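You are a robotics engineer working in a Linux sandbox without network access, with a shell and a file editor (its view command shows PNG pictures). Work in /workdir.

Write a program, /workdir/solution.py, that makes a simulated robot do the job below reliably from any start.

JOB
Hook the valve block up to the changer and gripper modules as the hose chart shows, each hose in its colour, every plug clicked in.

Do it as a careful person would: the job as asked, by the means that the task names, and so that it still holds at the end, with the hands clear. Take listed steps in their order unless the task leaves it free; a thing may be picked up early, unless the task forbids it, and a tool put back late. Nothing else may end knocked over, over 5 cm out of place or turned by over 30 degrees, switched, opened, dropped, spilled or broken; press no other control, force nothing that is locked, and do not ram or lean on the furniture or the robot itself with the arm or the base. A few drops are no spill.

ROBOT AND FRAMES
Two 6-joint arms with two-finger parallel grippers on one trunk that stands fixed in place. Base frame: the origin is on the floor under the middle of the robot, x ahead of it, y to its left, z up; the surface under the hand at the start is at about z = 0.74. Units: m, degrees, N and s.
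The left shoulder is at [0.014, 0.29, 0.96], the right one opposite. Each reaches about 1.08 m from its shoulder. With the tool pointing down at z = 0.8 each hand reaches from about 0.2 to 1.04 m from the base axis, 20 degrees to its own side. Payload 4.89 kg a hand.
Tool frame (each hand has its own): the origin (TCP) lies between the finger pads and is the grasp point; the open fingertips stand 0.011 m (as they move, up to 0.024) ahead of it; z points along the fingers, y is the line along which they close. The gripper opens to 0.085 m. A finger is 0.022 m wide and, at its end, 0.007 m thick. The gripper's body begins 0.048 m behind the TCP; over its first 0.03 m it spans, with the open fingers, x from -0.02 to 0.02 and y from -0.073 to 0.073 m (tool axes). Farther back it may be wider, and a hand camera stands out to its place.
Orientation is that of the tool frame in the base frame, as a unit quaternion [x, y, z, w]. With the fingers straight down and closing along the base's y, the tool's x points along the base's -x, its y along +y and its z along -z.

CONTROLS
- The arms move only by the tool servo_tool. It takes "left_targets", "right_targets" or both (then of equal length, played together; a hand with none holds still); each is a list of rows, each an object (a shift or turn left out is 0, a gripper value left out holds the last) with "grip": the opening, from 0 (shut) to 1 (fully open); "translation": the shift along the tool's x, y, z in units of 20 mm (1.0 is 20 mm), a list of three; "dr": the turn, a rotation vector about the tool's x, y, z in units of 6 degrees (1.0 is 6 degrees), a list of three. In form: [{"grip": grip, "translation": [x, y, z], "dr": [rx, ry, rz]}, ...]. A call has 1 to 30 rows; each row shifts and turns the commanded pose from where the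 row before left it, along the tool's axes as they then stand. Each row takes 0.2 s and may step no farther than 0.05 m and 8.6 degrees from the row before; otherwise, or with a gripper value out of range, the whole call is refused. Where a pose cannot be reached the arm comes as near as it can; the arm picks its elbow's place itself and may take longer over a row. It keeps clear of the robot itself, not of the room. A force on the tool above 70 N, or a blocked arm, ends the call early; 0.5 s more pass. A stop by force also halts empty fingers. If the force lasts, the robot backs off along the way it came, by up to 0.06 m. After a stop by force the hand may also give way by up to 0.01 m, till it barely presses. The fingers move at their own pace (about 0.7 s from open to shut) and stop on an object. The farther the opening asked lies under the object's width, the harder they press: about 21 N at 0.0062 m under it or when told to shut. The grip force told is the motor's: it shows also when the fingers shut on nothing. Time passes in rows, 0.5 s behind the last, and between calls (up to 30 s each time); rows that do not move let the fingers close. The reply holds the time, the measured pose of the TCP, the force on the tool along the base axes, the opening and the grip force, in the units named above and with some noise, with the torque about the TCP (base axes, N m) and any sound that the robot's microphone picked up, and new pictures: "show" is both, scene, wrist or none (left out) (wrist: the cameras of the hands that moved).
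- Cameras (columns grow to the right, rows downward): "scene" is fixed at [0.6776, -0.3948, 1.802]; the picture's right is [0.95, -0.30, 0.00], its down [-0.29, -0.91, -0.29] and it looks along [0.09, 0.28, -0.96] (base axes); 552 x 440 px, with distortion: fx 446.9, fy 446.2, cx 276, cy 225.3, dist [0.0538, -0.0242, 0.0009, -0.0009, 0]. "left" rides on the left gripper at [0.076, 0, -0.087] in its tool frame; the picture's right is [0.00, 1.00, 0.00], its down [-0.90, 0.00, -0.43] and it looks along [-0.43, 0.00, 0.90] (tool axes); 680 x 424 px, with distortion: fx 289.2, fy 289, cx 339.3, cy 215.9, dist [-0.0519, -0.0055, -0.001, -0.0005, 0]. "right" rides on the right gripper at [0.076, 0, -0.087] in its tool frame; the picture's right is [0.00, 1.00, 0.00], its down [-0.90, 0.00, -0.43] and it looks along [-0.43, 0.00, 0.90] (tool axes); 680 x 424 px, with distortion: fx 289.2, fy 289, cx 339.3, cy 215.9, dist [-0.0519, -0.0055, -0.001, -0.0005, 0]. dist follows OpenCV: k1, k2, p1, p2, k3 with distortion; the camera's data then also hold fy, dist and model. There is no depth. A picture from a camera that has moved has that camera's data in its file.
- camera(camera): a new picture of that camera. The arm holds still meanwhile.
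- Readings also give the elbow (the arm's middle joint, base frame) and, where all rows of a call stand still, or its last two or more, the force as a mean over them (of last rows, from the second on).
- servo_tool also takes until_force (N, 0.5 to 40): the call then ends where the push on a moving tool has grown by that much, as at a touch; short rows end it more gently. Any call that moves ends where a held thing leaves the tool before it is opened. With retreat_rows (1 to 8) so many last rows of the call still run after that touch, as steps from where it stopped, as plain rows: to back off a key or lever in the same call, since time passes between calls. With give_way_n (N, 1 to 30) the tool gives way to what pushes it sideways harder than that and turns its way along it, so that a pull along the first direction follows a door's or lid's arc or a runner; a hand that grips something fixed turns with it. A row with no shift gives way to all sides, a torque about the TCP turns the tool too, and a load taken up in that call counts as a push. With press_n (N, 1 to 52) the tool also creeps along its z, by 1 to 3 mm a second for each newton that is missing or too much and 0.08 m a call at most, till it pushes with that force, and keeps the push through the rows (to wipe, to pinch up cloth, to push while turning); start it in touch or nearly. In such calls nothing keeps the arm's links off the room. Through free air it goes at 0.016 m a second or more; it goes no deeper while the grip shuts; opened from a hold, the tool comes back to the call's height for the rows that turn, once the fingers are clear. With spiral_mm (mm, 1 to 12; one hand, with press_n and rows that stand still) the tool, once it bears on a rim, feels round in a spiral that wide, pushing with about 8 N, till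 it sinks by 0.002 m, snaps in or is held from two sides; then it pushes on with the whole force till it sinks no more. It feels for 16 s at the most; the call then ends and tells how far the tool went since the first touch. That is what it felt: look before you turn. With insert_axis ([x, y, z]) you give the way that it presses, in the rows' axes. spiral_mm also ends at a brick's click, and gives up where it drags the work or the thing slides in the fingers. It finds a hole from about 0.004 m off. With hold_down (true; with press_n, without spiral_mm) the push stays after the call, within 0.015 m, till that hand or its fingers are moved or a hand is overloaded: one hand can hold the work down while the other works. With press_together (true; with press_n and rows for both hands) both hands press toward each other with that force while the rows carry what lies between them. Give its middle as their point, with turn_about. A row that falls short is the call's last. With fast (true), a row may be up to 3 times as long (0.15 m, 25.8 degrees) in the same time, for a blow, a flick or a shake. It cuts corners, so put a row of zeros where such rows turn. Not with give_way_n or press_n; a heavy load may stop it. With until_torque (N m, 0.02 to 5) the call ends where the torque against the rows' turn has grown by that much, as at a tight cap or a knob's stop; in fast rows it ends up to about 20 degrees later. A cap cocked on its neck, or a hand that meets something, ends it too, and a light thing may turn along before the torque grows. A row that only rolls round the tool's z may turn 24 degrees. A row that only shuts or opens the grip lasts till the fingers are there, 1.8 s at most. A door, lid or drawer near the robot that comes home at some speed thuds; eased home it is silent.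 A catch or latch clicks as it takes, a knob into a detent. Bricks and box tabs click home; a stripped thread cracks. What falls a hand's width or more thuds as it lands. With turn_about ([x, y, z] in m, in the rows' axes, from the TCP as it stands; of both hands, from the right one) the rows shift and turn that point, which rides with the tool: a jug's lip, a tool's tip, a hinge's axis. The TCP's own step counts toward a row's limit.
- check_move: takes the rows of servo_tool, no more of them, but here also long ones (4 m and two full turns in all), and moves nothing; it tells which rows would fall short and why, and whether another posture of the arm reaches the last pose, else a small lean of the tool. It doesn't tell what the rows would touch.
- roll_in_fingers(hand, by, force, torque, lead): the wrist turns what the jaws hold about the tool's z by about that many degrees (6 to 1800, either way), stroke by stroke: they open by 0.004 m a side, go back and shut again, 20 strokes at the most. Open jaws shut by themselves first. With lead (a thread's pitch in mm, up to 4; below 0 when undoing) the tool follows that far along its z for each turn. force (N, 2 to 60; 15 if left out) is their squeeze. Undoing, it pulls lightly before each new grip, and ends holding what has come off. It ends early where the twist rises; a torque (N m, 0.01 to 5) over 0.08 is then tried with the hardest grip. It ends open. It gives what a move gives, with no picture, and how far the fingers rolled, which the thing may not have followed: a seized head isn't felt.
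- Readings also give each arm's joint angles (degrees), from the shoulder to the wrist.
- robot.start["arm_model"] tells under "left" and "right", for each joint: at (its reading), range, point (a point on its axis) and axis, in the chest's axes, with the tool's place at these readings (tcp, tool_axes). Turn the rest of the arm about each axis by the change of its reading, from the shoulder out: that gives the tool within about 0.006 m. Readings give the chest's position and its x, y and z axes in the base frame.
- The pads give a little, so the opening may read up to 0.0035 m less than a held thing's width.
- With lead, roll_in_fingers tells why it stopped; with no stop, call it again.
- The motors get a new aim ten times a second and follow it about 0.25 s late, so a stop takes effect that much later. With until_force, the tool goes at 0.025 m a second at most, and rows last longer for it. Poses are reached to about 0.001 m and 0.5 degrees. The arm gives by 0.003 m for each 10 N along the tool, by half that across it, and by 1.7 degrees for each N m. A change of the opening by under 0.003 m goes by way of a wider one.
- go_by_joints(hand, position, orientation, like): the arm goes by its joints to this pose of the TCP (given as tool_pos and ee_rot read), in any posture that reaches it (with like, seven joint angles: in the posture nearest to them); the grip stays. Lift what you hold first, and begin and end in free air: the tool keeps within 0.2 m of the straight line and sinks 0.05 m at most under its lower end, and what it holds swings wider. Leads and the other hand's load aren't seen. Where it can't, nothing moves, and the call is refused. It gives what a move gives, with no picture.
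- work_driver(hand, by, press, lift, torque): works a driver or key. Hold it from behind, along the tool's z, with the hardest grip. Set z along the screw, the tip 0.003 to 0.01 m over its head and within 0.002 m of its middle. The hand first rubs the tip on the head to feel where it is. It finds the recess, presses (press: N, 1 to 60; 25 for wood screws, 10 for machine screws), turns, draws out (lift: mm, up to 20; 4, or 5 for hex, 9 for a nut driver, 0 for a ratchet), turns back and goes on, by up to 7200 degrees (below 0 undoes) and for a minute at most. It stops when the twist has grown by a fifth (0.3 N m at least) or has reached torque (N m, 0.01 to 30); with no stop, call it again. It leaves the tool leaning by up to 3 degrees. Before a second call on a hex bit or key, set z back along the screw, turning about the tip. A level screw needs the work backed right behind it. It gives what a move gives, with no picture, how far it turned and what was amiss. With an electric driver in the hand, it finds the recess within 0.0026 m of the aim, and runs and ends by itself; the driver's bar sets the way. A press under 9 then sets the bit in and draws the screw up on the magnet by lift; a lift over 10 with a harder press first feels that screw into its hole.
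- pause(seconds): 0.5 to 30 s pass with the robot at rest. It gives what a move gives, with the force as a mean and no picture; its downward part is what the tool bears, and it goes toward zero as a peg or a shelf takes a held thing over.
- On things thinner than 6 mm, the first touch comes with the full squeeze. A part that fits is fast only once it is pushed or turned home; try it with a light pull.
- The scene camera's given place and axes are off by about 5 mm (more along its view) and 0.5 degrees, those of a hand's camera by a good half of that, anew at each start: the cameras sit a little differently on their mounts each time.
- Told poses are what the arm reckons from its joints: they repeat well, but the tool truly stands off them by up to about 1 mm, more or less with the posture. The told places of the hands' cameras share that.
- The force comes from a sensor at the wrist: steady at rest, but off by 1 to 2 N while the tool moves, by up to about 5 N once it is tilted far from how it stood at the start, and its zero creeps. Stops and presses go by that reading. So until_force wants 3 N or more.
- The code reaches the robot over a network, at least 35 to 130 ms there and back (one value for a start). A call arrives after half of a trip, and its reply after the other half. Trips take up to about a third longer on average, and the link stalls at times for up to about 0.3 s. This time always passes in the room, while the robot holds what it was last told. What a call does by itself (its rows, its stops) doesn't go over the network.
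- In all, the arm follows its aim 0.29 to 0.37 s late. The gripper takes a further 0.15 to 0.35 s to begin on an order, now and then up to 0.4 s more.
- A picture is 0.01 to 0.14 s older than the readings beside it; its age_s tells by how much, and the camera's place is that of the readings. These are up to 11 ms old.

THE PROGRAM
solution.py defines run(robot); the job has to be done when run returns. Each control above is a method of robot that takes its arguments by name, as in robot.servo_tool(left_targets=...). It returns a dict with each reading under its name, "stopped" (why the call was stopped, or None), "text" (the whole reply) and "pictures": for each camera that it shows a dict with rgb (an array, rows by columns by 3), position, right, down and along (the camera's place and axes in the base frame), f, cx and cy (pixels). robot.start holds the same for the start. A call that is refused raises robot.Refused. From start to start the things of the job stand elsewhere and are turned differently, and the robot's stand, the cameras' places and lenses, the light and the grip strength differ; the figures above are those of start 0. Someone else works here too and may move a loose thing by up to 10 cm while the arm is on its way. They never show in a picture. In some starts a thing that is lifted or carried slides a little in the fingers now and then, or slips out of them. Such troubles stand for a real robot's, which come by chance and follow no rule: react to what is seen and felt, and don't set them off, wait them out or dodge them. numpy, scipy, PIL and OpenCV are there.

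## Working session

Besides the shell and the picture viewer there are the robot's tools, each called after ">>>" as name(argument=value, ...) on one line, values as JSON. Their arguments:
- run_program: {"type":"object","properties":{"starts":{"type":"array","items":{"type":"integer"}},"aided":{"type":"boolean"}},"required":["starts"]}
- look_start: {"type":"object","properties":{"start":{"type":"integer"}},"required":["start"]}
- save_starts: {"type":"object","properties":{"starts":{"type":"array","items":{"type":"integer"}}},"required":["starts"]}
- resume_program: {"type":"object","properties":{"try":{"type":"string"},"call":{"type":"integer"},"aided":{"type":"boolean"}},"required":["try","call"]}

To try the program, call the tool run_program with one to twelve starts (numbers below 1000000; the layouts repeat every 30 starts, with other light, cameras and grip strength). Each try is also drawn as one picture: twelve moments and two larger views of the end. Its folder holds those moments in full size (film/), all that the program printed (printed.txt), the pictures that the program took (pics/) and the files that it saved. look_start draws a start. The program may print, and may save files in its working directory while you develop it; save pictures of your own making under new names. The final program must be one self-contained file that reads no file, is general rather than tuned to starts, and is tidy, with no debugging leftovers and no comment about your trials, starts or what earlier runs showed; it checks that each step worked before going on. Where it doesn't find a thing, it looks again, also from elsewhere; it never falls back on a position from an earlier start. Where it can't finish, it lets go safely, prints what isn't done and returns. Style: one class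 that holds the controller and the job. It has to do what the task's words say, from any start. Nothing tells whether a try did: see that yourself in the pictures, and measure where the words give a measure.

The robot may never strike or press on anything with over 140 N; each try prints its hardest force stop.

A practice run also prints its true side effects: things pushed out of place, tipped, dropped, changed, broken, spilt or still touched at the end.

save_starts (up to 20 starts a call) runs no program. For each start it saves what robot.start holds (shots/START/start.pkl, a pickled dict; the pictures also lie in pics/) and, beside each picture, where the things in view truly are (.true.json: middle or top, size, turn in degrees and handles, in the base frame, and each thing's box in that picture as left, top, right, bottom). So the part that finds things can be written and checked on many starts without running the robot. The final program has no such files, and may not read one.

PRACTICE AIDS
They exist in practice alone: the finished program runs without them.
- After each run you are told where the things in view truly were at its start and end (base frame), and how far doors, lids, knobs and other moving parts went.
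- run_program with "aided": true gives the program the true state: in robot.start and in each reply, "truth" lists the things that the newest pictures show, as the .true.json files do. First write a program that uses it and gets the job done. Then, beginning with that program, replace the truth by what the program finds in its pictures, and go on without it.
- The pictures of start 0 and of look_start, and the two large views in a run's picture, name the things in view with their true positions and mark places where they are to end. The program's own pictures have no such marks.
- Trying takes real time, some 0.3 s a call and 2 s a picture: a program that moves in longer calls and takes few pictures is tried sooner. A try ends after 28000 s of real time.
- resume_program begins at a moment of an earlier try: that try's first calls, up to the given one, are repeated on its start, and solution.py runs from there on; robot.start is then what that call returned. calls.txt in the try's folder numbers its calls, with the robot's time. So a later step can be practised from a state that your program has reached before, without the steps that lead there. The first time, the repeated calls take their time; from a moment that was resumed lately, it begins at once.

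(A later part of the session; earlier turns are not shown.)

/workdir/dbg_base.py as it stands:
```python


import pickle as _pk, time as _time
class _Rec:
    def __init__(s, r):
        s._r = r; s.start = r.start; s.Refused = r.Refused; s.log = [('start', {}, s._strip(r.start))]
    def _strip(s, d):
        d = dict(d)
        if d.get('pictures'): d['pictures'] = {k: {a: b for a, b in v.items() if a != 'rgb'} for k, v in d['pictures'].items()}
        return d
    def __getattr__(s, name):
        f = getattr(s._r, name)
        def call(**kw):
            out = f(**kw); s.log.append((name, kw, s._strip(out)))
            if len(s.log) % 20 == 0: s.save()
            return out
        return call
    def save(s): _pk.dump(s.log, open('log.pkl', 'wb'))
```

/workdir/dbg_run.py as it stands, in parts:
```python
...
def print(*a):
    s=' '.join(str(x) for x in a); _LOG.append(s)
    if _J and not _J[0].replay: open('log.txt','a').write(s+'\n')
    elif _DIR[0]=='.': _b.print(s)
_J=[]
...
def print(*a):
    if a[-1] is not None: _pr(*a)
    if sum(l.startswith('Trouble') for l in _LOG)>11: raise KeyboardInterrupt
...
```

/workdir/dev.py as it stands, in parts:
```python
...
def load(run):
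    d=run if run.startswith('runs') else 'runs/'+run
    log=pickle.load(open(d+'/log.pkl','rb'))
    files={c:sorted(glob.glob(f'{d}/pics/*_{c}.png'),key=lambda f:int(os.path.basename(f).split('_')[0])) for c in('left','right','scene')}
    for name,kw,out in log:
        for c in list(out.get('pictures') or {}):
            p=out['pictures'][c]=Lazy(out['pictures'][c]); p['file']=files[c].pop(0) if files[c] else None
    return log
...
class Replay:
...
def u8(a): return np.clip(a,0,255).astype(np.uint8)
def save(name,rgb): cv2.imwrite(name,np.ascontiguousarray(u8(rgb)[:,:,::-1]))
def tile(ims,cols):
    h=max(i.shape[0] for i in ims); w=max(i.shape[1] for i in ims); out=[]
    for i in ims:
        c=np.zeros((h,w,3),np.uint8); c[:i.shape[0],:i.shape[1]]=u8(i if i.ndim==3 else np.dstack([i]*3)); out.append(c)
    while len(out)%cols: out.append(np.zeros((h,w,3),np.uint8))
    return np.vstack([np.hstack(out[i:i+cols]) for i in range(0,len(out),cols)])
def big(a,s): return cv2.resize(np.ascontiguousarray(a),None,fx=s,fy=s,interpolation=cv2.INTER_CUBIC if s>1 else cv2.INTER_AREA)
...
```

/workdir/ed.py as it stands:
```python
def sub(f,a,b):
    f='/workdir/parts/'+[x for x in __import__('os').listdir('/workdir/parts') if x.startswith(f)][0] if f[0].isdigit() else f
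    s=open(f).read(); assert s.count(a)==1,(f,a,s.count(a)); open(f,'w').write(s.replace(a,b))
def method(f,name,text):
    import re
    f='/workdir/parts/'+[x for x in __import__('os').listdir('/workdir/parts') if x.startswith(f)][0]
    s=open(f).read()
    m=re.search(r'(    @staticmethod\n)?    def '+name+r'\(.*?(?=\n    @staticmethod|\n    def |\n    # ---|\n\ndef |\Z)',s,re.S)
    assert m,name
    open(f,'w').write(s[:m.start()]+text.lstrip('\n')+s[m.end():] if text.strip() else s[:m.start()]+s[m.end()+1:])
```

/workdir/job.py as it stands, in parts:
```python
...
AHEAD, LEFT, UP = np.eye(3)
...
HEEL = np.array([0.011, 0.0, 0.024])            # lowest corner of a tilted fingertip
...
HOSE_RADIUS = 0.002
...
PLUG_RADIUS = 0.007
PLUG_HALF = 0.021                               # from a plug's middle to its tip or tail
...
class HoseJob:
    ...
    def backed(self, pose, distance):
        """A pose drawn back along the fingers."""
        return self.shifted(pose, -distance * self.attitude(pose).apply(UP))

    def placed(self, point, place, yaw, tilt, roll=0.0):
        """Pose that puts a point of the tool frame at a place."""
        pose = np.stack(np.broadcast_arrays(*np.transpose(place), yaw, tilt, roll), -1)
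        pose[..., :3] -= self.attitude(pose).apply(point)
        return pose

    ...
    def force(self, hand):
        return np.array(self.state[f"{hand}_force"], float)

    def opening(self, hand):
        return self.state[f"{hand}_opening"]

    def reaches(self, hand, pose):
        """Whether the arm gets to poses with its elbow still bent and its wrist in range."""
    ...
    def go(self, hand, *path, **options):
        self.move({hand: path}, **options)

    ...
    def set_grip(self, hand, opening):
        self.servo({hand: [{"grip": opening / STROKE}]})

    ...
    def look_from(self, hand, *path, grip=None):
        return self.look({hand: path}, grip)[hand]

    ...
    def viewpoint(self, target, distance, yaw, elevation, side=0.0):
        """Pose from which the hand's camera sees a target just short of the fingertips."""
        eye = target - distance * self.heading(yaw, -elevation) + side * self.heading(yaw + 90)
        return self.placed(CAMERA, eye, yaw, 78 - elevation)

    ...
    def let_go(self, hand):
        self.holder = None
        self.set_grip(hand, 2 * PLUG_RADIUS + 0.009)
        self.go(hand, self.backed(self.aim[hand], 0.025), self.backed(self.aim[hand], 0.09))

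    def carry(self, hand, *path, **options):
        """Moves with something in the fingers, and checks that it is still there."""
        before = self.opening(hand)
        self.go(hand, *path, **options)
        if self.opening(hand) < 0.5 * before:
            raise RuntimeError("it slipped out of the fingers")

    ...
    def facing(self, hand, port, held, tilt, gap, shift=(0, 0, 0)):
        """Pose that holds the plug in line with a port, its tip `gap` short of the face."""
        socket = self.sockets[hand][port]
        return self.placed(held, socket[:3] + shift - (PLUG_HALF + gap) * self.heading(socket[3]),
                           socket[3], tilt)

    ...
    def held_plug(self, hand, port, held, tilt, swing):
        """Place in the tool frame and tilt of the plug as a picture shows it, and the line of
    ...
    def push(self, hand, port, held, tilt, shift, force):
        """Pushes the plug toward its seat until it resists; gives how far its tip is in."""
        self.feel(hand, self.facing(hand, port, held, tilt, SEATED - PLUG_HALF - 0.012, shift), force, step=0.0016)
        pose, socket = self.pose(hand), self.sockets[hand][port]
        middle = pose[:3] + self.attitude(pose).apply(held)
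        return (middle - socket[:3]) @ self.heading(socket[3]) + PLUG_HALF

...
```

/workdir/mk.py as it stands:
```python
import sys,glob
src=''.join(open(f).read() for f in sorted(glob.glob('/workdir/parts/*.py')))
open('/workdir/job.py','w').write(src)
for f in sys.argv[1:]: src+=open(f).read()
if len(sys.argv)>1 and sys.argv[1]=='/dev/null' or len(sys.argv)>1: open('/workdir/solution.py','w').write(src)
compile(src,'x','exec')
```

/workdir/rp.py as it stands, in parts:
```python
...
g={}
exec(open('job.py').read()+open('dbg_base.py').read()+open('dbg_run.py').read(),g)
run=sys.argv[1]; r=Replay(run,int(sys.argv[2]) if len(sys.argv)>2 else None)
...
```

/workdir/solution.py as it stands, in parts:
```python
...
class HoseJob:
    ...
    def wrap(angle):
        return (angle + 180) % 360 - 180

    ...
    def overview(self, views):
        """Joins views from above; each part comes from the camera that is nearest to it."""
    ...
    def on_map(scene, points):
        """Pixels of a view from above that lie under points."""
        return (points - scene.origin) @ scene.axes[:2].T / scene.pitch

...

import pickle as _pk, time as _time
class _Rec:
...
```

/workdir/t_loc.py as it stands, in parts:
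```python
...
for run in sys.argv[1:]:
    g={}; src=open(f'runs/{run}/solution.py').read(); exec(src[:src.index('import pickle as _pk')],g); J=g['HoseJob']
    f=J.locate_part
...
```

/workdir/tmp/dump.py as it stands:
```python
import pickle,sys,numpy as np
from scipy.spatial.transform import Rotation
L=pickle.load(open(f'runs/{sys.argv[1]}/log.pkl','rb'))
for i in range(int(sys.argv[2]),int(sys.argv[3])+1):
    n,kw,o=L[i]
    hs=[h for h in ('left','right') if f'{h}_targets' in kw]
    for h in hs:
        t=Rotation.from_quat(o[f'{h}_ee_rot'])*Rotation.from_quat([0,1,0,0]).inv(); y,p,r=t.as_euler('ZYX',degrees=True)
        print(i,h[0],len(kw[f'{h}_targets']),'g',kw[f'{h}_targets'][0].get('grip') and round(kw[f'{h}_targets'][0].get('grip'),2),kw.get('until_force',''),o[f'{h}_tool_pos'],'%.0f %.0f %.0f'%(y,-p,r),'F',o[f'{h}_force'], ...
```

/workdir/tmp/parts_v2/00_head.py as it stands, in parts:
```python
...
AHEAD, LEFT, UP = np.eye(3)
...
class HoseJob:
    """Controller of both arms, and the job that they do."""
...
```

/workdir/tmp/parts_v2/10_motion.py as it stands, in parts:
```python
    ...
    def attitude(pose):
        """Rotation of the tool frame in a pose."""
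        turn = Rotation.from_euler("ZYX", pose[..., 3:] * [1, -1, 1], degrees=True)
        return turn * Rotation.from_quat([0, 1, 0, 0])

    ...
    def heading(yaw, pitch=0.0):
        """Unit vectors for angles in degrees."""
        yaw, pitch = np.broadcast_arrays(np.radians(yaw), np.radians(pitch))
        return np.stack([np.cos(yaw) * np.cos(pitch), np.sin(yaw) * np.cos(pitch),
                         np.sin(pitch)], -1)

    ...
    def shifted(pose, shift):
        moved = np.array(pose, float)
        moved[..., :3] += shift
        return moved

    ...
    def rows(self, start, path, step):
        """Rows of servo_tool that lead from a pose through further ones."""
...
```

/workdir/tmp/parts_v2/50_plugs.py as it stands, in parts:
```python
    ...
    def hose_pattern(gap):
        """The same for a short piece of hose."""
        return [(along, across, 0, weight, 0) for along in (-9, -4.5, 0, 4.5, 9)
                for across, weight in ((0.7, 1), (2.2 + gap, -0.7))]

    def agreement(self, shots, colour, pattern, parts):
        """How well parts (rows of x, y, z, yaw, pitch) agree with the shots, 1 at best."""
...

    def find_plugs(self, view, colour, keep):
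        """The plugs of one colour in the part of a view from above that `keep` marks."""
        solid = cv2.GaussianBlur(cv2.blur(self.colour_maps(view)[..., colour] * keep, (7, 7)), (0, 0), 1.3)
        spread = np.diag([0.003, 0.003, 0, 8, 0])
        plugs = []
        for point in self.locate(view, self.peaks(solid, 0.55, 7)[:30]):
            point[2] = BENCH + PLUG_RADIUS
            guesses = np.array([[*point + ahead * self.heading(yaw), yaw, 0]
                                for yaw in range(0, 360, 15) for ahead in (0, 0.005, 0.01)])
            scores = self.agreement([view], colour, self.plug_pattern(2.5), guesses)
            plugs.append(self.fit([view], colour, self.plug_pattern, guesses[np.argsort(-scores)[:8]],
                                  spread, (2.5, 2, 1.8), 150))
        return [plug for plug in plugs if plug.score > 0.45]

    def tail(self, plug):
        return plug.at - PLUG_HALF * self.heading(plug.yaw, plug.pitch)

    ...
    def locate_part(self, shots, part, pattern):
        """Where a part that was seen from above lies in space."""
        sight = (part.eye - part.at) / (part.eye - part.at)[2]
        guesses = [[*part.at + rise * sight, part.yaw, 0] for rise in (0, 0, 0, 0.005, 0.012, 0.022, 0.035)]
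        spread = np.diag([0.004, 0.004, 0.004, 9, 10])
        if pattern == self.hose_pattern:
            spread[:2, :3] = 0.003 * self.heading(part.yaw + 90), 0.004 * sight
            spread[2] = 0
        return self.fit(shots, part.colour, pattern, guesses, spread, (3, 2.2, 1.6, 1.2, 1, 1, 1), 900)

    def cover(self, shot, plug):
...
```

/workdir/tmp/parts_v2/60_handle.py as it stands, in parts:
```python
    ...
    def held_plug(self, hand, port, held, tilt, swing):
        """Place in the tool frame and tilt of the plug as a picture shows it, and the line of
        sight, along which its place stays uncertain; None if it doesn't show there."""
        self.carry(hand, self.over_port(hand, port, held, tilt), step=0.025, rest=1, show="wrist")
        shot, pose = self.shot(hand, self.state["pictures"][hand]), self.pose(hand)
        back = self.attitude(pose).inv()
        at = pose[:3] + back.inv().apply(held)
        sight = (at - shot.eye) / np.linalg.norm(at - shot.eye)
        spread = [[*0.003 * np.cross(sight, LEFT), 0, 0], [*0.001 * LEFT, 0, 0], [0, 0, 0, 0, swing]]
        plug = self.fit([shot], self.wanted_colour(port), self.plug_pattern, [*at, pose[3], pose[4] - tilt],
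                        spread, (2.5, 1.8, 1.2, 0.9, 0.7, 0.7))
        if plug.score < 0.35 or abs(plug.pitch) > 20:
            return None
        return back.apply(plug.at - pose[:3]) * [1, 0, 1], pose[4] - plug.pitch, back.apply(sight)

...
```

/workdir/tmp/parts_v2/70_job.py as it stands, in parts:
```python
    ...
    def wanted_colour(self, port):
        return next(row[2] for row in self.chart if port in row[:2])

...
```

```bash
cd /workdir; python - <<'E'
from ed import *
sub('50','''    def find_plugs(self, view, colour, keep):''','''    def fit_plug(self, shots, colour, guesses, *search):
        """Fits a plug both ways round, and gives the one whose collar and hose agree better."""
        plug = self.fit(shots, colour, self.plug_pattern, guesses, *search)
        reverse = [*plug.at - 0.016 * self.heading(plug.yaw, plug.pitch), plug.yaw + 180, -plug.pitch]
        plugs = [plug, self.fit(shots, colour, self.plug_pattern, reverse, *search)]
        stubs = np.array([[*plug.at + 1.45 * (self.tail(plug) - plug.at), plug.yaw, plug.pitch] for plug in plugs])
        hosed = self.agreement(shots, colour, self.hose_pattern(2.3), stubs)
        return plugs[np.argmax([plug.score for plug in plugs] + 0.3 * hosed)]

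    def find_plugs(self, view, colour, keep):''')
sub('50','''            plugs.append(self.fit([view], colour, self.plug_pattern, guesses[np.argsort(-scores)[:8]],
                                  spread, (2.5, 2, 1.8), 150))''','''            plugs.append(self.fit_plug([view], colour, guesses[np.argsort(-scores)[:8]], spread, (2.5, 2, 1.8), 150))''')
sub('50','''        spread = np.diag([0.004, 0.004, 0.004, 9, 10])
        if pattern == self.hose_pattern:
            spread[:2, :3] = 0.003 * self.heading(part.yaw + 90), 0.004 * sight
            spread[2] = 0
        return self.fit(shots, part.colour, pattern, guesses, spread, (3, 2.2, 1.6, 1.2, 1, 1, 1), 900)
''','''        spread, gaps = np.diag([0.004, 0.004, 0.004, 9, 10]), (3, 2.2, 1.6, 1.2, 1, 1, 1)
        if pattern == self.plug_pattern:
            return self.fit_plug(shots, part.colour, guesses, spread, gaps, 900)
        spread[:3, :3] = 0.003 * self.heading(part.yaw + 90), 0.004 * sight, np.zeros(3)
        return self.fit(shots, part.colour, pattern, guesses, spread, gaps, 900)
''')
sub('60','''        plug = self.fit([shot], self.wanted_colour(port), self.plug_pattern, [*at, pose[3], pose[4] - tilt],
                        spread, (2.5, 1.8, 1.2, 0.9, 0.7, 0.7))
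        if plug.score < 0.35 or abs(plug.pitch) > 20:
''','''        plug = self.fit_plug([shot], self.wanted_colour(port), [*at, pose[3], pose[4] - tilt],
                             spread, (2.5, 1.8, 1.2, 0.9, 0.7, 0.7))
        if plug.score < 0.35 or abs(plug.pitch) > 20 or abs(plug.yaw) > 90:
''')
E
python mk.py; cat > t_rev2.py <<'E'
from dev import *
class R: start=pickle.load(open('shots/0/start.pkl','rb'))
j=HoseJob(R); M=[]
ag=j.agreement
def spy(shots,c,pat,parts):
    o=ag(shots,c,pat,parts)
    if len(parts)==2: spy.h=o
    return o
j.agreement=spy
ft=j.fit; S=[]
def fit(*a): o=ft(*a); S.append(o.score); return o
j.fit=fit
for f in sorted(glob.glob('tmp/locs_*.pkl')):
  for d in pickle.load(open(f,'rb')):
    for s in d['shots']: s.rgb=np.float32(s.rgb); s.maps=None
    p=d['fit']; q=j.locate_part(d['shots'],d['rough'],j.plug_pattern); m=[S[-2]-S[-1]+0.3*(spy.h[0]-spy.h[1]),np.nan]
    if 'held' in d:
        shot,pose,held,tilt,o=d['held'][0]; shot.rgb=np.float32(shot.rgb); shot.maps=None
        at=pose[:3]+j.attitude(pose).apply(held); sight=(at-shot.eye)/np.linalg.norm(at-shot.eye)
        spread=[[*0.003*np.cross(sight,LEFT),0,0],[*0.001*LEFT,0,0],[0,0,0,0,0]]
        j.fit_plug([shot],p.colour,[*at,pose[3],pose[4]-tilt],spread,(2.5,1.8,1.2,0.9,0.7,0.7)); m[1]=S[-2]-S[-1]+0.3*(spy.h[0]-spy.h[1])
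    M.append(m)
    if m[0]<0.2 or m[1]<0.12: print(d['run'][-2:],d['i'],'RYB'[p.colour],np.round(m,2),round(q.pitch),round(q.score,2))
print(np.nanpercentile(M,[5,50,95],axis=0))
E
python t_rev2.py
```

```text
31 310 Y [-0.3  nan] -3 0.56
33 119 Y [-0.42   nan] -31 0.84
33 123 Y [-0.36   nan] -33 0.84
33 127 Y [-0.34   nan] -31 0.83
33 131 Y [-0.36   nan] -31 0.84
33 135 Y [-0.39   nan] -32 0.83
38 365 R [0.19  nan] -7 0.62
41 82 B [-0.33 -0.31] -60 0.82
41 150 B [-0.01   nan] 9 0.24
46 323 Y [0.18  nan] 16 0.58
[[0.3586 0.2505]
 [0.5137 0.4195]
 [0.5797 0.4827]]
```

```bash
cd /workdir; cat > t_rev3.py <<'E'
import sys,copy,builtins
from dev import *
ims=[]; N=[0,0]
for run in sys.argv[2:]:
    g={'print':lambda *a:0}; src=open(f'runs/{run}/solution.py').read(); exec(src[:src.index('import pickle as _pk')],g); J=g['HoseJob']
    f=J.overview
    def ov(s,views):
        o=f(s,views); k=HoseJob.__new__(HoseJob); k.__dict__.update(vars(s)); k.random=np.random.default_rng(1)
        n=k.overview(views); N[0]+=len(o.plugs); N[1]+=len(n.plugs)
        def same(p,q): return p.colour==q.colour and np.linalg.norm(p.at-q.at)<0.008 and abs(k.wrap(p.yaw-q.yaw))<40
        diff=[p for p in n.plugs if not any(same(p,q) for q in o.plugs)]; lost=[p for p in o.plugs if not any(same(p,q) for q in n.plugs)]
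        for p in diff+[p for p in lost if not any(np.linalg.norm(p.at-q.at)<0.025 for q in diff)]:
            v=min(views,key=lambda v:abs(v.eye[1]-p.at[1])); c=np.int32(k.on_map(v,p.at)); im=big(u8(np.pad(v.rgb,((40,40),(40,40),(0,0)))[c[1]+8:c[1]+72,c[0]+8:c[0]+72]*1.3),2.5)
            for ps,col in((diff,(0,255,0)),(lost,(255,0,255))):
                for q in ps:
                    a,b=[np.int32((k.on_map(v,x)-c+32)*2.5).tolist() for x in(q.at,q.at+0.02*k.heading(q.yaw))]; cv2.arrowedLine(im,a,b,col,1)
            cv2.putText(im,f'{run[-2:]}:{s.robot.i} {"RYB"[p.colour]} {p.score:.2f}',(2,12),0,0.4,(255,255,255),1); ims.append(im)
        return o
    J.overview=ov
    try: J(Replay(run)).run()
    except Done: pass
print(N,len(ims)); pickle.dump(ims,open(f'tmp/r{sys.argv[1]}.pkl','wb'))
E
python t_rev3.py 1 013_start41 012_start33 013_start47 & python t_rev3.py 2 012_start31 013_start46 013_start40; wait; python - <<'E'
from dev import *
ims=sum([pickle.load(open(f'tmp/r{i}.pkl','rb')) for i in(1,2)],[]); save('tmp/a.png',tile(ims[:54],9))
E
```

```text
[554, 540] 58
[730, 710] 36
```

View /workdir/tmp/a.png

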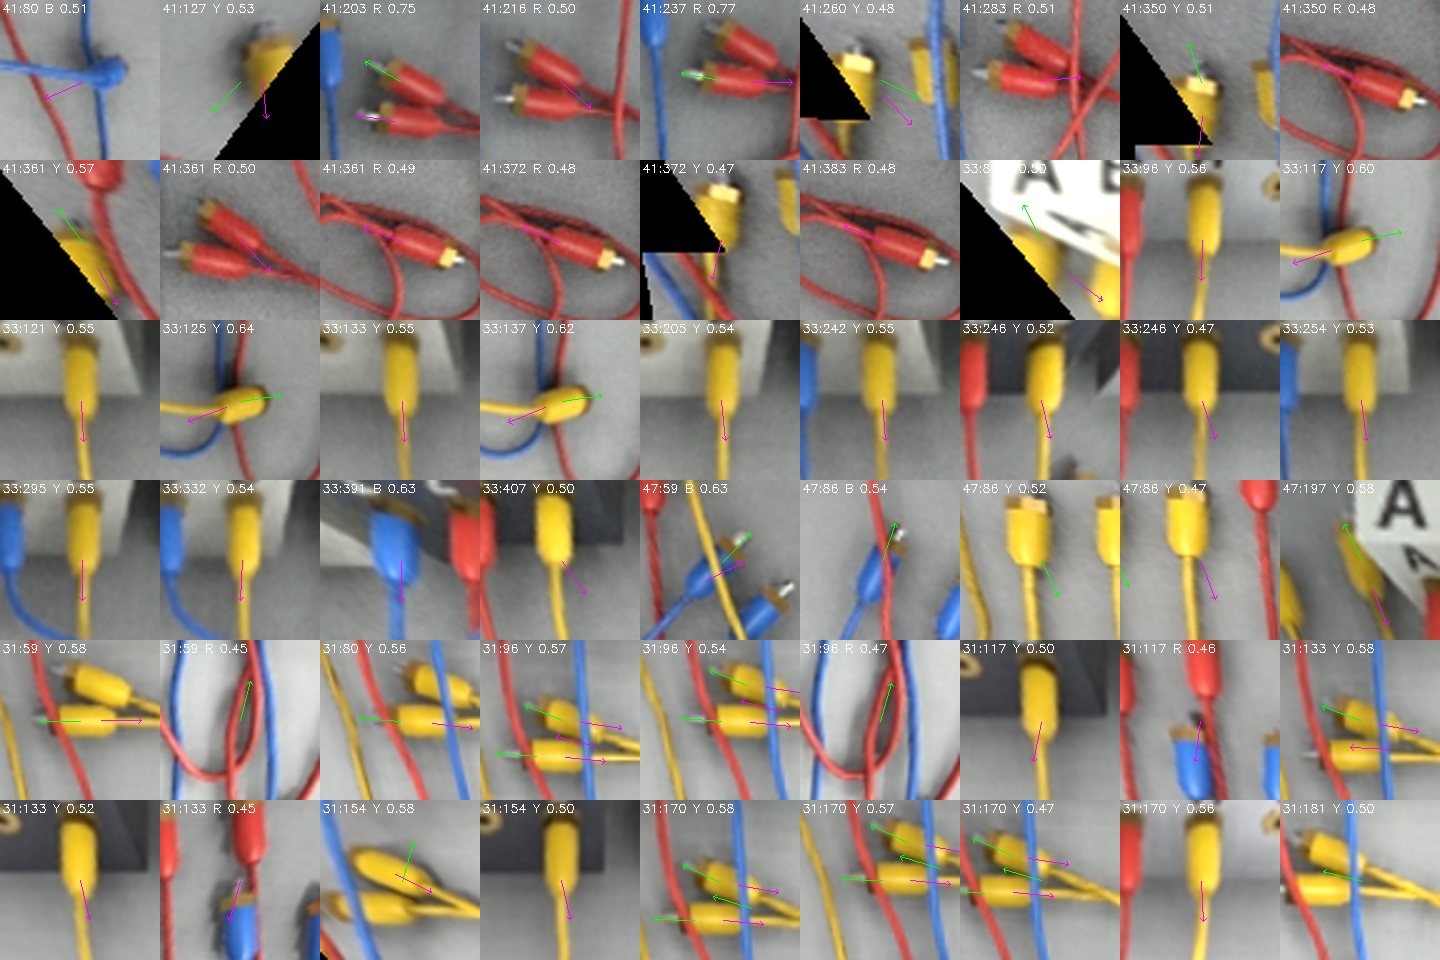

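```bash
cd /workdir; python - <<'E'
from ed import *
method('50','fit_plug','''
    def fit_plug(self, shots, colour, guesses, *search):
        """Fits a plug both ways round, and gives the one whose collar and hose agree better."""
        one = self.fit(shots, colour, self.plug_pattern, guesses, *search)
        reverse = [*one.at - 0.016 * self.heading(one.yaw, one.pitch), one.yaw + 180, -one.pitch]
        both = one, self.fit(shots, colour, self.plug_pattern, reverse, *search)
        stubs = np.array([[*self.tail(plug, 0.0095), plug.yaw, plug.pitch] for plug in both])
        scores = np.array([plug.score for plug in both])
        plug = both[np.argmax(scores + 0.3 * self.agreement(shots, colour, self.hose_pattern(2.3), stubs))]
        plug.score = scores.max()
        return plug
''')
method('50','tail','''
    def tail(self, plug, beyond=0.0):
        return plug.at - (PLUG_HALF + beyond) * self.heading(plug.yaw, plug.pitch)
''')
method('60','grip_point','''
    @staticmethod
    def grip_point(tilt, ahead=0.015, above=0.0058):
        """Middle of a held plug in the tool frame: so far ahead of the fingers' heel and above it,
        the fingers tilted that much against the plug."""
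        cos, sin = np.cos(np.radians(tilt)), np.sin(np.radians(tilt))
        return HEEL + ahead * np.array([-cos, 0, sin]) + above * np.array([-sin, 0, -cos])
''')
method('60','plug_grasp','''
    def plug_grasp(self, hand, plug, port):
        """Pose in which a hand can take a plug so as to put it into a port, or None. Where the
        wrist can't turn far enough, the fingers stand a little askew and turn the plug."""
        yaws = np.array([plug.yaw, plug.yaw - np.copysign(360, plug.yaw)])
        yaws = np.ravel(yaws - np.sign(yaws) * (np.abs(yaws) > 120) * [[0], [7], [14]])
        for wanted in (20, 28):
            tilt = np.clip(wanted + plug.pitch, -20, 38) - plug.pitch
            held = self.grip_point(tilt)
            poses = np.vstack([self.placed(held, plug.at, yaws, tilt + plug.pitch),
                               self.placed(held, self.ports[port] - 0.006 * AHEAD, 0, tilt)])
            usable = self.reaches(hand, poses) & self.reaches(hand, self.backed(poses, 0.09)) & (5 < tilt < 42)
            for pose in filter(self.clears_blocks, poses[:-1][usable[:-1] & usable[-1]]):
                return pose
        return None
''')
method('60','insert','''
    def push_by_tail(self, hand, port, tilt):
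        """Pushes home a plug whose tip is in, from behind, with its hose between the fingers."""
        behind = self.grip_point(tilt, 0.0185 + PLUG_HALF, 0.014)
        self.holder = None
        self.set_grip(hand, 2 * PLUG_RADIUS + 0.006)
        self.go(hand, self.facing(hand, port, behind, tilt, 0.005), step=0.008)
        self.set_grip(hand, 2 * HOSE_RADIUS + 0.002)
        self.push(hand, port, behind, tilt, 0, 22)

    def insert(self, hand, port, held, tilt):
        """Clicks the held plug into the port. After a miss it feels about for the hole, and then
        allows for the plug's having turned in the fingers."""
        for swing in (0, 7):
            seen = self.held_plug(hand, port, held, tilt, swing)
            if seen is None:
                continue
            held, tilt, sight = seen
            for attempt, up in enumerate((0, 0.003, -0.003, 0)):
                self.carry(hand, self.facing(hand, port, held, tilt, 0.007, up * UP), step=0.012)
                depth = self.push(hand, port, held, tilt, up * UP, 12)
                if "snap" not in self.heard and 0.003 < depth < 0.012:
                    depth = self.push(hand, port, held, tilt, up * UP, 18)
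                    if "snap" not in self.heard and depth > 0.012:
                        self.push_by_tail(hand, port, tilt)
                if "snap" in self.heard:
                    self.seated[port] = self.wanted_colour(port)
                    self.let_go(hand)
                    return
                if self.holder is None:
                    self.seats_in_doubt = True
                    raise RuntimeError("the plug slid in the fingers and did not click")
                if depth > 0.012:
                    break
                if attempt == 0 and 0.002 < abs(depth) < 0.006:
                    held = held - sight * depth / self.attitude(self.aim[hand]).apply(sight)[0]
            self.carry(hand, self.facing(hand, port, held, tilt, 0.011), step=0.012)
        raise RuntimeError("the plug would not click in")
''')
E
python mk.py; cat > inj.py <<'E'
# python inj.py run call body.py : solution.py = job + debug + state of that run at that call + body (defines body(j,loc))
import sys,base64,subprocess
from dev import *
run,call=sys.argv[1],int(sys.argv[2])
g={'print':lambda *a:0}; src=open(f'runs/{run}/solution.py').read(); exec(src[:src.index('import pickle as _pk')],g)
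j=g['HoseJob'](Replay(run,call+1)); loc={}
try: j.run()
except Done:
    tb=sys.exc_info()[2]
    while tb:
        if tb.tb_frame.f_code.co_name in('insert',): loc={k:v for k,v in tb.tb_frame.f_locals.items() if k in('hand','port','held','tilt')}
        tb=tb.tb_next
st={k:v for k,v in vars(j).items() if k not in('robot','state')}
s=open('job.py').read()+open('dbg_base.py').read()+open('dbg_run.py').read()+open(sys.argv[3]).read()
s+=f'''
import base64
def run(robot):
    r=_Rec(robot); j=HoseJob(r); j.replay=False; _J[:]=[j]
    st,loc=_pk.loads(base64.b64decode({base64.b64encode(pickle.dumps((st,loc)))!r})); vars(j).update(st)
    try: body(j,**loc)
    except Exception: _b.print(_tb.format_exc()[-900:])
    finally: r.save(); _b.print('\\n'.join(_LOG)[-1500:])
'''
open('solution.py','w').write(s); print(loc)
E
python tmp/dump.py 013_start40 37 41 | cut -c1-140
cat > tmp/body1.py <<'E'
def body(j,hand,port,held,tilt):
    sv=j.servo
    def servo(rows,**o):
        o['show']='wrist'; r=sv(rows,**o); print(np.round(j.pose(hand),4),j.force(hand),j.opening(hand),j.heard or '-'); return r
    j.servo=servo
    j.push_by_tail(hand,port,tilt)
    j.let_go(hand)
    j.look_from(hand,j.viewpoint(j.ports[port]-0.015*AHEAD,0.2,0,60,0.06),grip=1)
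E
python inj.py 013_start40 261 tmp/body1.py
```

```text
37 r 3 g None  [0.8636, -0.1246, 0.801] -0 20 0 F [-0.2, 0.4, 0.1] op 0.0141 20.9  
38 r 18 g None 12 [0.8767, -0.1249, 0.799] 0 20 0 F [1.3, 0.9, -0.1] op 0.0141 20.4 stopped in row 12 (right hand): the force on the tool ch
39 r 10 g None 18 [0.8866, -0.1244, 0.8027] 0 19 -0 F [-0.1, 0.2, 1.1] op 0.0141 21.3 stopped in row 10 (right hand): the force on the tool 
40 r 1 g 0.27  [0.8867, -0.1242, 0.8015] 0 20 -0 F [0.1, 0.1, 0.3] op 0.0229 0.0  
41 r 3 g None  [0.8559, -0.1233, 0.8851] 0 20 -0 F [-0.2, 0.0, 0.0] op 0.0229 0.1  
{'hand': 'left', 'port': 3, 'held': array([-0.0054,  0.    ,  0.0234]), 'tilt': np.float64(20.0)}
```

```bash
cd /workdir; python inj.py 013_start40 262 tmp/body1.py
```

```text
{'hand': 'left', 'port': 3, 'held': array([-0.0054,  0.    ,  0.0234]), 'tilt': np.float64(20.0)}
```

>>> resume_program(try="013_start40", call=262)

```text
start 40: the program ran to its end; ended at 807 s after 7 calls; force stops 0; side effects: none; picture: runs/014_start40/film.png
truly, at the start (base frame, m): blue hose middle [0.727, -0.01, 0.743]; blue plug middle [0.852, 0.031, 0.747], turned -82.0 degrees; blue plug middle [0.859, -0.013, 0.747], turned -82.0 degrees; red hose middle [0.662, 0.176, 0.744]; red plug middle [0.792, 0.189, 0.747], turned -95.0 degrees; red plug middle [0.79, 0.145, 0.747], turned -94.0 degrees; yellow hose middle [0.646, 0.388, 0.743]; yellow plug middle [0.776, 0.372, 0.747], turned -107.0 degrees; yellow plug middle [0.764, 0.329, 0.747], turned -107.0 degrees; blue hose middle [0.709, -0.373, 0.743]; blue plug middle [0.84, -0.355, 0.747], turned -92.0 degrees; blue plug middle [0.838, -0.399, 0.747], turned -92.0 degrees; red hose middle [0.651, 0.026, 0.745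]; red plug middle [0.783, 0.044, 0.747], turned -91.0 degrees; red plug middle [0.778, -0.002, 0.747], turned -91.0 degrees; yellow hose middle [0.733, 0.197, 0.743]
truly, at the end (base frame, m): blue hose middle [0.727, -0.01, 0.743]; blue plug middle [0.852, 0.031, 0.747], turned -82.0 degrees; blue plug middle [0.859, -0.011, 0.747], turned -81.0 degrees; red hose middle [0.775, 0.223, 0.759]; red plug middle [0.894, 0.324, 0.78], turned -90.0 degrees; red plug middle [0.894, 0.12, 0.78], turned -90.0 degrees; yellow hose middle [0.713, 0.159, 0.75]; yellow plug middle [0.89, 0.219, 0.779], turned -88.0 degrees; yellow plug middle [0.689, -0.027, 0.747], turned -168.0 degrees; blue hose middle [0.709, -0.373, 0.743]; blue plug middle [0.839, -0.355, 0.747], turned -92.0 degrees; blue plug middle [0.838, -0.399, 0.747], turned -92.0 degrees; red hose middle [0.78, -0.1, 0.762]; red plug middle [0.894, -0.225, 0.78], turned 90.0 degrees; red plug middle [0.894, 0.015, 0.78], turned 90.0 degrees; yellow hose middle [0.771, -0.107, 0.761]
[ 0.8862  0.2188  0.8023 -0.0632 19.9228  0.3601] [-0.9 -2.2  0. ] 0.0199 -
[ 0.8397  0.2192  0.7925  0.4379 20.6205  0.1532] [-0.9 -2.7  0.1] 0.0199 -
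[ 0.8394  0.22    0.7926  0.4379 20.6205  0.1532] [-1.  -2.9 -0.2] 0.0061 -
[ 0.8526  0.2182  0.7894  0.2191 19.0002  0.0795] [-2.5 -2.3  0.4] 0.0063 -
  [4] push 0.0071 
[ 0.8531  0.2185  0.7895  0.2191 19.1132  0.0793] [-1.2 -2.3  0. ] 0.0231 -
[ 0.8227  0.2184  0.8739  0.219  19.2262  0.0791] [-0.9 -2.5 -0.3] 0.0231 -
[ 0.8881  0.2795  0.893   0.2569 18.0581 -0.1568] [-1.  -2.   0.2] 0.0853 -
```

```bash
cd /workdir; python tmp/dump.py 014_start40 1 7 | cut -c1-200; cat > wp.py <<'E'
# python wp.py run cols [x0 x1 y0 y1 scale] : all wrist pics of a run
import sys,glob,os,cv2
from dev import tile
x0,x1,y0,y1,sc=map(float,sys.argv[3:8]) if len(sys.argv)>3 else (240,440,130,330,2)
fs=sorted((f for f in glob.glob(f'runs/{sys.argv[1]}/pics/*.png') if 'scene' not in f),key=lambda f:int(os.path.basename(f).split('_')[0]))
ims=[]
for f in fs[-int(os.environ.get('N',8)):]:
    im=cv2.resize(cv2.imread(f)[int(y0):int(y1),int(x0):int(x1)],None,fx=sc,fy=sc,interpolation=cv2.INTER_CUBIC); cv2.putText(im,os.path.basename(f)[:-4],(5,20),0,0.6,(0,255,0),1); ims.append(im)
cv2.imwrite('tmp/a.png',tile(ims,int(sys.argv[2])))
E
N=7 python wp.py 014_start40 4 250 430 130 330 2
```

```text
1 l 1 g 0.24  [0.8862, 0.2188, 0.8023] -0 20 0 F [-0.9, -2.2, 0.0] op 0.0199 0.1  
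2 l 7 g None  [0.8397, 0.2192, 0.7925] 0 21 0 F [-0.9, -2.7, 0.1] op 0.0199 0.1  
3 l 1 g 0.07  [0.8394, 0.22, 0.7926] 0 21 0 F [-1.0, -2.9, -0.2] op 0.0061 0.0  
4 l 18 g None 22 [0.8526, 0.2182, 0.7894] 0 19 0 F [-2.5, -2.3, 0.4] op 0.0063 0.6 stopped in row 16 (left hand): the force on the tool changed 
5 l 1 g 0.27  [0.8531, 0.2185, 0.7895] 0 19 0 F [-1.2, -2.3, 0.0] op 0.0231 0.0  
6 l 3 g None  [0.8227, 0.2184, 0.8739] 0 19 0 F [-0.9, -2.5, -0.3] op 0.0231 0.1  
7 l 4 g 1  [0.8881, 0.2795, 0.893] 0 18 -0 F [-1.0, -2.0, 0.2] op 0.0853 0.0  
```

View /workdir/tmp/a.png

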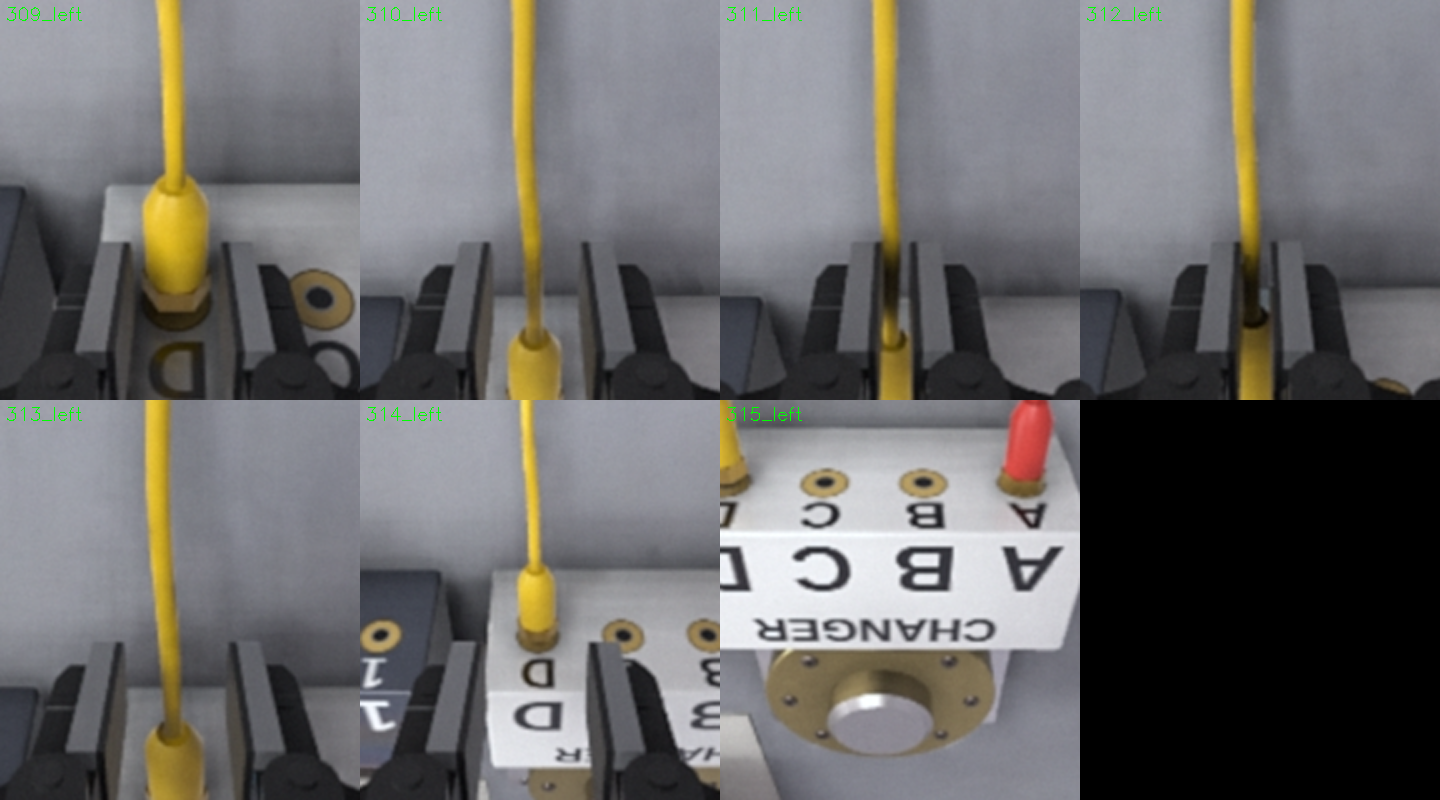

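```bash
cd /workdir; cat > tmp/body2.py <<'E'
def body(j,hand,port,held,tilt):
    behind = j.grip_point(tilt, 0.0185 + PLUG_HALF, 0.014)
    j.set_grip(hand, 2 * PLUG_RADIUS + 0.006)
    j.go(hand, j.facing(hand, port, behind, tilt, 0.005), step=0.008)
    j.set_grip(hand, 2 * HOSE_RADIUS + 0.002)
    for gap in np.arange(-0.005,-0.026,-0.0015):
        goal=j.facing(hand, port, behind, tilt, gap)
        j.servo({hand:j.rows(j.aim[hand],[goal],0.004)+[{},{}]}); j.aim[hand]=goal
        print('%.1f'%(-gap*1000),np.round((j.pose(hand)-goal)*[1000,1000,1000,1,1,1],1),j.force(hand),j.opening(hand),j.heard or '-')
        if j.heard or j.force(hand)[0]<-45: break
    j.let_go(hand)
E
python inj.py 013_start40 262 tmp/body2.py
```

```text
{'hand': 'left', 'port': 3, 'held': array([-0.0054,  0.    ,  0.0234]), 'tilt': np.float64(20.0)}
```

>>> resume_program(try="013_start40", call=262)

```text
start 40: the program ran to its end; ended at 822 s after 19 calls; force stops 0; side effects: none; picture: runs/015_start40/film.png
truly, at the start (base frame, m): blue hose middle [0.727, -0.01, 0.743]; blue plug middle [0.852, 0.031, 0.747], turned -82.0 degrees; blue plug middle [0.859, -0.013, 0.747], turned -82.0 degrees; red hose middle [0.662, 0.176, 0.744]; red plug middle [0.792, 0.189, 0.747], turned -95.0 degrees; red plug middle [0.79, 0.145, 0.747], turned -94.0 degrees; yellow hose middle [0.646, 0.388, 0.743]; yellow plug middle [0.776, 0.372, 0.747], turned -107.0 degrees; yellow plug middle [0.764, 0.329, 0.747], turned -107.0 degrees; blue hose middle [0.709, -0.373, 0.743]; blue plug middle [0.84, -0.355, 0.747], turned -92.0 degrees; blue plug middle [0.838, -0.399, 0.747], turned -92.0 degrees; red hose middle [0.651, 0.026, 0.745]; red plug middle [0.783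, 0.044, 0.747], turned -91.0 degrees; red plug middle [0.778, -0.002, 0.747], turned -91.0 degrees; yellow hose middle [0.733, 0.197, 0.743]
truly, at the end (base frame, m): blue hose middle [0.727, -0.01, 0.743]; blue plug middle [0.852, 0.031, 0.747], turned -82.0 degrees; blue plug middle [0.859, -0.011, 0.747], turned -81.0 degrees; red hose middle [0.775, 0.223, 0.759]; red plug middle [0.894, 0.324, 0.78], turned -90.0 degrees; red plug middle [0.894, 0.12, 0.78], turned -90.0 degrees; yellow hose middle [0.714, 0.159, 0.75]; yellow plug middle [0.891, 0.219, 0.779], turned -88.0 degrees; yellow plug middle [0.689, -0.027, 0.747], turned -167.0 degrees; blue hose middle [0.709, -0.373, 0.743]; blue plug middle [0.839, -0.355, 0.747], turned -92.0 degrees; blue plug middle [0.838, -0.399, 0.747], turned -92.0 degrees; red hose middle [0.78, -0.1, 0.762]; red plug middle [0.894, -0.225, 0.78], turned 90.0 degrees; red plug middle [0.894, 0.015, 0.78], turned 90.0 degrees; yellow hose middle [0.771, -0.107, 0.761]
5.0 [-0.1  0.6  1.  -0.   0.6  0.1] [-1.3 -2.4 -0.3] 0.0061 -
6.5 [-1.1  0.2  1.  -0.   0.4  0.1] [-4.  -2.4  0.4] 0.0061 -
8.0 [-2.3 -0.1  0.4 -0.   0.1  0.1] [-7.1 -2.7  0.1] 0.0061 -
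9.5 [-3.6 -0.3 -0.6 -0.   0.   0.1] [-10.5  -2.6  -0.3] 0.0061 -
11.0 [-4.9 -0.3 -0.7 -0.2 -0.2  0.1] [-13.3  -2.6  -0.5] 0.0061 -
12.5 [-5.7 -0.9 -1.6 -0.3 -0.4  0. ] [-15.9  -3.1  -1.5] 0.0063 -
14.0 [-6.8 -1.4 -2.  -0.2 -0.7  0.1] [-18.8  -4.1  -2.4] 0.0067 -
15.5 [-7.7 -1.6 -2.9 -0.4 -0.9  0.1] [-23.3  -4.7  -2.6] 0.0067 -
17.0 [-8.9 -1.7 -3.2 -0.4 -1.  -0.1] [-24.2  -4.8  -2.7] 0.0067 -
18.5 [-9.7 -2.3 -3.9 -0.3 -1.2  0. ] [-27.7  -4.2  -3.6] 0.0067 -
20.0 [-10.9  -2.5  -4.2  -0.4  -1.2  -0.1] [-29.9  -4.9  -3.5] 0.0067 -
21.5 [-11.7  -2.6  -5.1  -0.4  -1.6   0.1] [-35.2  -5.1  -4.1] 0.0067 -
23.0 [-12.9  -3.   -5.5  -0.4  -1.7   0.1] [-36.   -5.    0.1] 0.0071 -
24.5 [-14.2  -3.1  -5.2  -0.5  -1.9  -0. ] [-38.9  -6.   -0.3] 0.0071 -
```

```bash
cd /workdir; cat > tmp/body3.py <<'E'
def body(j,hand,port,held,tilt):
    base=j.aim[hand].copy(); nom=j.facing(hand,port,held,tilt,-0.01)
    for dy,dz in ((0,0),(0,-1.5),(0,-3),(0,-4.5),(0,-6),(0,-7.5),(0,-3),(1.5,-3),(3,-3),(-1.5,-3),(-3,-3),(0,1.5),(0,3)):
        goal=j.shifted(base,[0,dy/1000,dz/1000])
        j.servo({hand:j.rows(j.aim[hand],[goal],0.004)+[{},{}]}); j.aim[hand]=goal
        print(dy,dz,np.round((j.pose(hand)-nom)*[1000,1000,1000,1,1,1],1),j.force(hand),j.opening(hand),j.heard or '-')
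        if j.heard or j.force(hand)[0]<-45: break
    j.let_go(hand)
E
python inj.py 013_start40 262 tmp/body3.py
```

```text
{'hand': 'left', 'port': 3, 'held': array([-0.0054,  0.    ,  0.0234]), 'tilt': np.float64(20.0)}
```

>>> resume_program(try="013_start40", call=262)

```text
start 40: the program ran to its end; ended at 814 s after 15 calls; force stops 0; side effects: none; picture: runs/016_start40/film.png
truly, at the start (base frame, m): blue hose middle [0.727, -0.01, 0.743]; blue plug middle [0.852, 0.031, 0.747], turned -82.0 degrees; blue plug middle [0.859, -0.013, 0.747], turned -82.0 degrees; red hose middle [0.662, 0.176, 0.744]; red plug middle [0.792, 0.189, 0.747], turned -95.0 degrees; red plug middle [0.79, 0.145, 0.747], turned -94.0 degrees; yellow hose middle [0.646, 0.388, 0.743]; yellow plug middle [0.776, 0.372, 0.747], turned -107.0 degrees; yellow plug middle [0.764, 0.329, 0.747], turned -107.0 degrees; blue hose middle [0.709, -0.373, 0.743]; blue plug middle [0.84, -0.355, 0.747], turned -92.0 degrees; blue plug middle [0.838, -0.399, 0.747], turned -92.0 degrees; red hose middle [0.651, 0.026, 0.745]; red plug middle [0.783, 0.044, 0.747], turned -91.0 degrees; red plug middle [0.778, -0.002, 0.747], turned -91.0 degrees; yellow hose middle [0.733, 0.197, 0.743]
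truly, at the end (base frame, m): blue hose middle [0.727, -0.01, 0.743]; blue plug middle [0.852, 0.031, 0.747], turned -82.0 degrees; blue plug middle [0.859, -0.011, 0.747], turned -81.0 degrees; red hose middle [0.775, 0.223, 0.759]; red plug middle [0.894, 0.324, 0.78], turned -90.0 degrees; red plug middle [0.894, 0.12, 0.78], turned -90.0 degrees; yellow hose middle [0.713, 0.159, 0.749]; yellow plug middle [0.89, 0.219, 0.778], turned -90.0 degrees; yellow plug middle [0.689, -0.027, 0.747], turned -167.0 degrees; blue hose middle [0.709, -0.373, 0.743]; blue plug middle [0.839, -0.355, 0.747], turned -92.0 degrees; blue plug middle [0.838, -0.399, 0.747], turned -92.0 degrees; red hose middle [0.78, -0.1, 0.762]; red plug middle [0.894, -0.225, 0.78], turned 90.0 degrees; red plug middle [0.894, 0.015, 0.78], turned 90.0 degrees; yellow hose middle [0.771, -0.107, 0.761]
0 0 [ 6.7 -0.8  2.7 -0.1 -0.1  0.2] [-17.9  -2.9   2.3] 0.0132 -
0 -1.5 [ 6.7 -0.7  2.7 -0.1 -0.1  0.2] [-19.8  -2.6   4.1] 0.0132 -
0 -3 [ 6.6 -0.8  2.6  0.2  0.1  0.1] [-20.7  -1.9   7.5] 0.0132 -
0 -4.5 [ 6.6 -0.8  2.5  0.2  0.2 -0. ] [-21.2  -2.1   9.1] 0.0132 -
0 -6 [ 6.6 -0.7  2.4  0.2  0.3 -0. ] [-21.7  -2.2  10.6] 0.0132 -
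0 -7.5 [ 6.5 -0.7  2.3  0.2  0.4 -0. ] [-22.9  -2.2  14. ] 0.0132 -
0 -3 [ 6.7 -0.7  2.4  0.2  0.1 -0. ] [-20.2  -2.6   5.9] 0.0132 -
1.5 -3 [ 6.7 -0.7  2.4  0.1  0.  -0. ] [-20.9  -5.6   5.7] 0.0132 -
3 -3 [ 6.6 -0.6  2.3  0.1  0.1 -0.1] [-18.5  -7.7   5.5] 0.0132 -
-1.5 -3 [ 6.6 -0.8  2.4  0.3  0.1  0.1] [-20.2  -0.1   5.6] 0.0132 -
-3 -3 [ 6.6 -0.9  2.4  0.4  0.   0.3] [-19.8   2.8   5.4] 0.0132 -
0 1.5 [ 6.8 -0.8  2.5  0.2 -0.3  0.2] [-18.4  -3.1  -1.1] 0.0132 -
0 3 [ 6.8 -0.8  2.5  0.1 -0.4  0.2] [-18.2  -3.3  -3.1] 0.0132 -
```

```bash
cd /workdir; cat > tmp/body2.py <<'E'
def body(j,hand,port,held,tilt):
    behind = j.grip_point(tilt, 0.0185 + PLUG_HALF, 0.014)
    j.set_grip(hand, 2 * PLUG_RADIUS + 0.006)
    j.go(hand, j.facing(hand, port, behind, tilt, 0.005), step=0.008)
    j.set_grip(hand, 2 * HOSE_RADIUS + 0.002)
    for gap in np.arange(-0.005,-0.026,-0.0015):
        nom=j.facing(hand, port, behind, tilt, gap); goal=j.shifted(nom,0.5*(-gap-0.005)*UP)
        j.servo({hand:j.rows(j.aim[hand],[goal],0.004)+[{},{}]}); j.aim[hand]=goal
        print('%.1f'%(-gap*1000),np.round((j.pose(hand)-nom)*[1000,1000,1000,1,1,1],1),j.force(hand),j.opening(hand),j.heard or '-')
        if j.heard or j.force(hand)[0]<-45: break
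    j.let_go(hand)
E
python inj.py 013_start40 262 tmp/body2.py
```

```text
{'hand': 'left', 'port': 3, 'held': array([-0.0054,  0.    ,  0.0234]), 'tilt': np.float64(20.0)}
```

>>> resume_program(try="013_start40", call=262)

```text
start 40: the program ran to its end; ended at 810 s after 11 calls; force stops 0; side effects: none; picture: runs/017_start40/film.png
truly, at the start (base frame, m): blue hose middle [0.727, -0.01, 0.743]; blue plug middle [0.852, 0.031, 0.747], turned -82.0 degrees; blue plug middle [0.859, -0.013, 0.747], turned -82.0 degrees; red hose middle [0.662, 0.176, 0.744]; red plug middle [0.792, 0.189, 0.747], turned -95.0 degrees; red plug middle [0.79, 0.145, 0.747], turned -94.0 degrees; yellow hose middle [0.646, 0.388, 0.743]; yellow plug middle [0.776, 0.372, 0.747], turned -107.0 degrees; yellow plug middle [0.764, 0.329, 0.747], turned -107.0 degrees; blue hose middle [0.709, -0.373, 0.743]; blue plug middle [0.84, -0.355, 0.747], turned -92.0 degrees; blue plug middle [0.838, -0.399, 0.747], turned -92.0 degrees; red hose middle [0.651, 0.026, 0.745]; red plug middle [0.783, 0.044, 0.747], turned -91.0 degrees; red plug middle [0.778, -0.002, 0.747], turned -91.0 degrees; yellow hose middle [0.733, 0.197, 0.743]
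truly, at the end (base frame, m): blue hose middle [0.727, -0.01, 0.743]; blue plug middle [0.852, 0.031, 0.747], turned -82.0 degrees; blue plug middle [0.859, -0.011, 0.747], turned -81.0 degrees; red hose middle [0.775, 0.223, 0.759]; red plug middle [0.894, 0.324, 0.78], turned -90.0 degrees; red plug middle [0.894, 0.12, 0.78], turned -90.0 degrees; yellow hose middle [0.715, 0.159, 0.75]; yellow plug middle [0.893, 0.219, 0.779], turned -88.0 degrees; yellow plug middle [0.689, -0.027, 0.747], turned -167.0 degrees; blue hose middle [0.709, -0.373, 0.743]; blue plug middle [0.839, -0.355, 0.747], turned -92.0 degrees; blue plug middle [0.838, -0.399, 0.747], turned -92.0 degrees; red hose middle [0.78, -0.1, 0.762]; red plug middle [0.894, -0.225, 0.78], turned 90.0 degrees; red plug middle [0.894, 0.015, 0.78], turned 90.0 degrees; yellow hose middle [0.771, -0.107, 0.761]
5.0 [-0.5  0.2  1.4 -0.   0.6  0.1] [-1.3 -2.7 -0.5] 0.0061 -
6.5 [-1.3 -0.   1.2 -0.   0.5  0.1] [-3.8 -2.4  0.2] 0.0061 -
8.0 [-2.6 -0.   1.4 -0.   0.2  0.1] [-8.2 -2.4 -1. ] 0.0061 -
9.5 [-3.9 -0.5  1.8 -0.   0.   0.1] [-12.   -2.6  -1.4] 0.0061 -
11.0 [-3.3 -0.4  3.1 -0.1  0.   0. ] [-11.5  -3.5  -0.2] 0.0063 -
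12.5 [-3.2 -0.8  3.9 -0.1  0.1  0. ] [-10.3  -3.6  -0.6] 0.0063 snap
```

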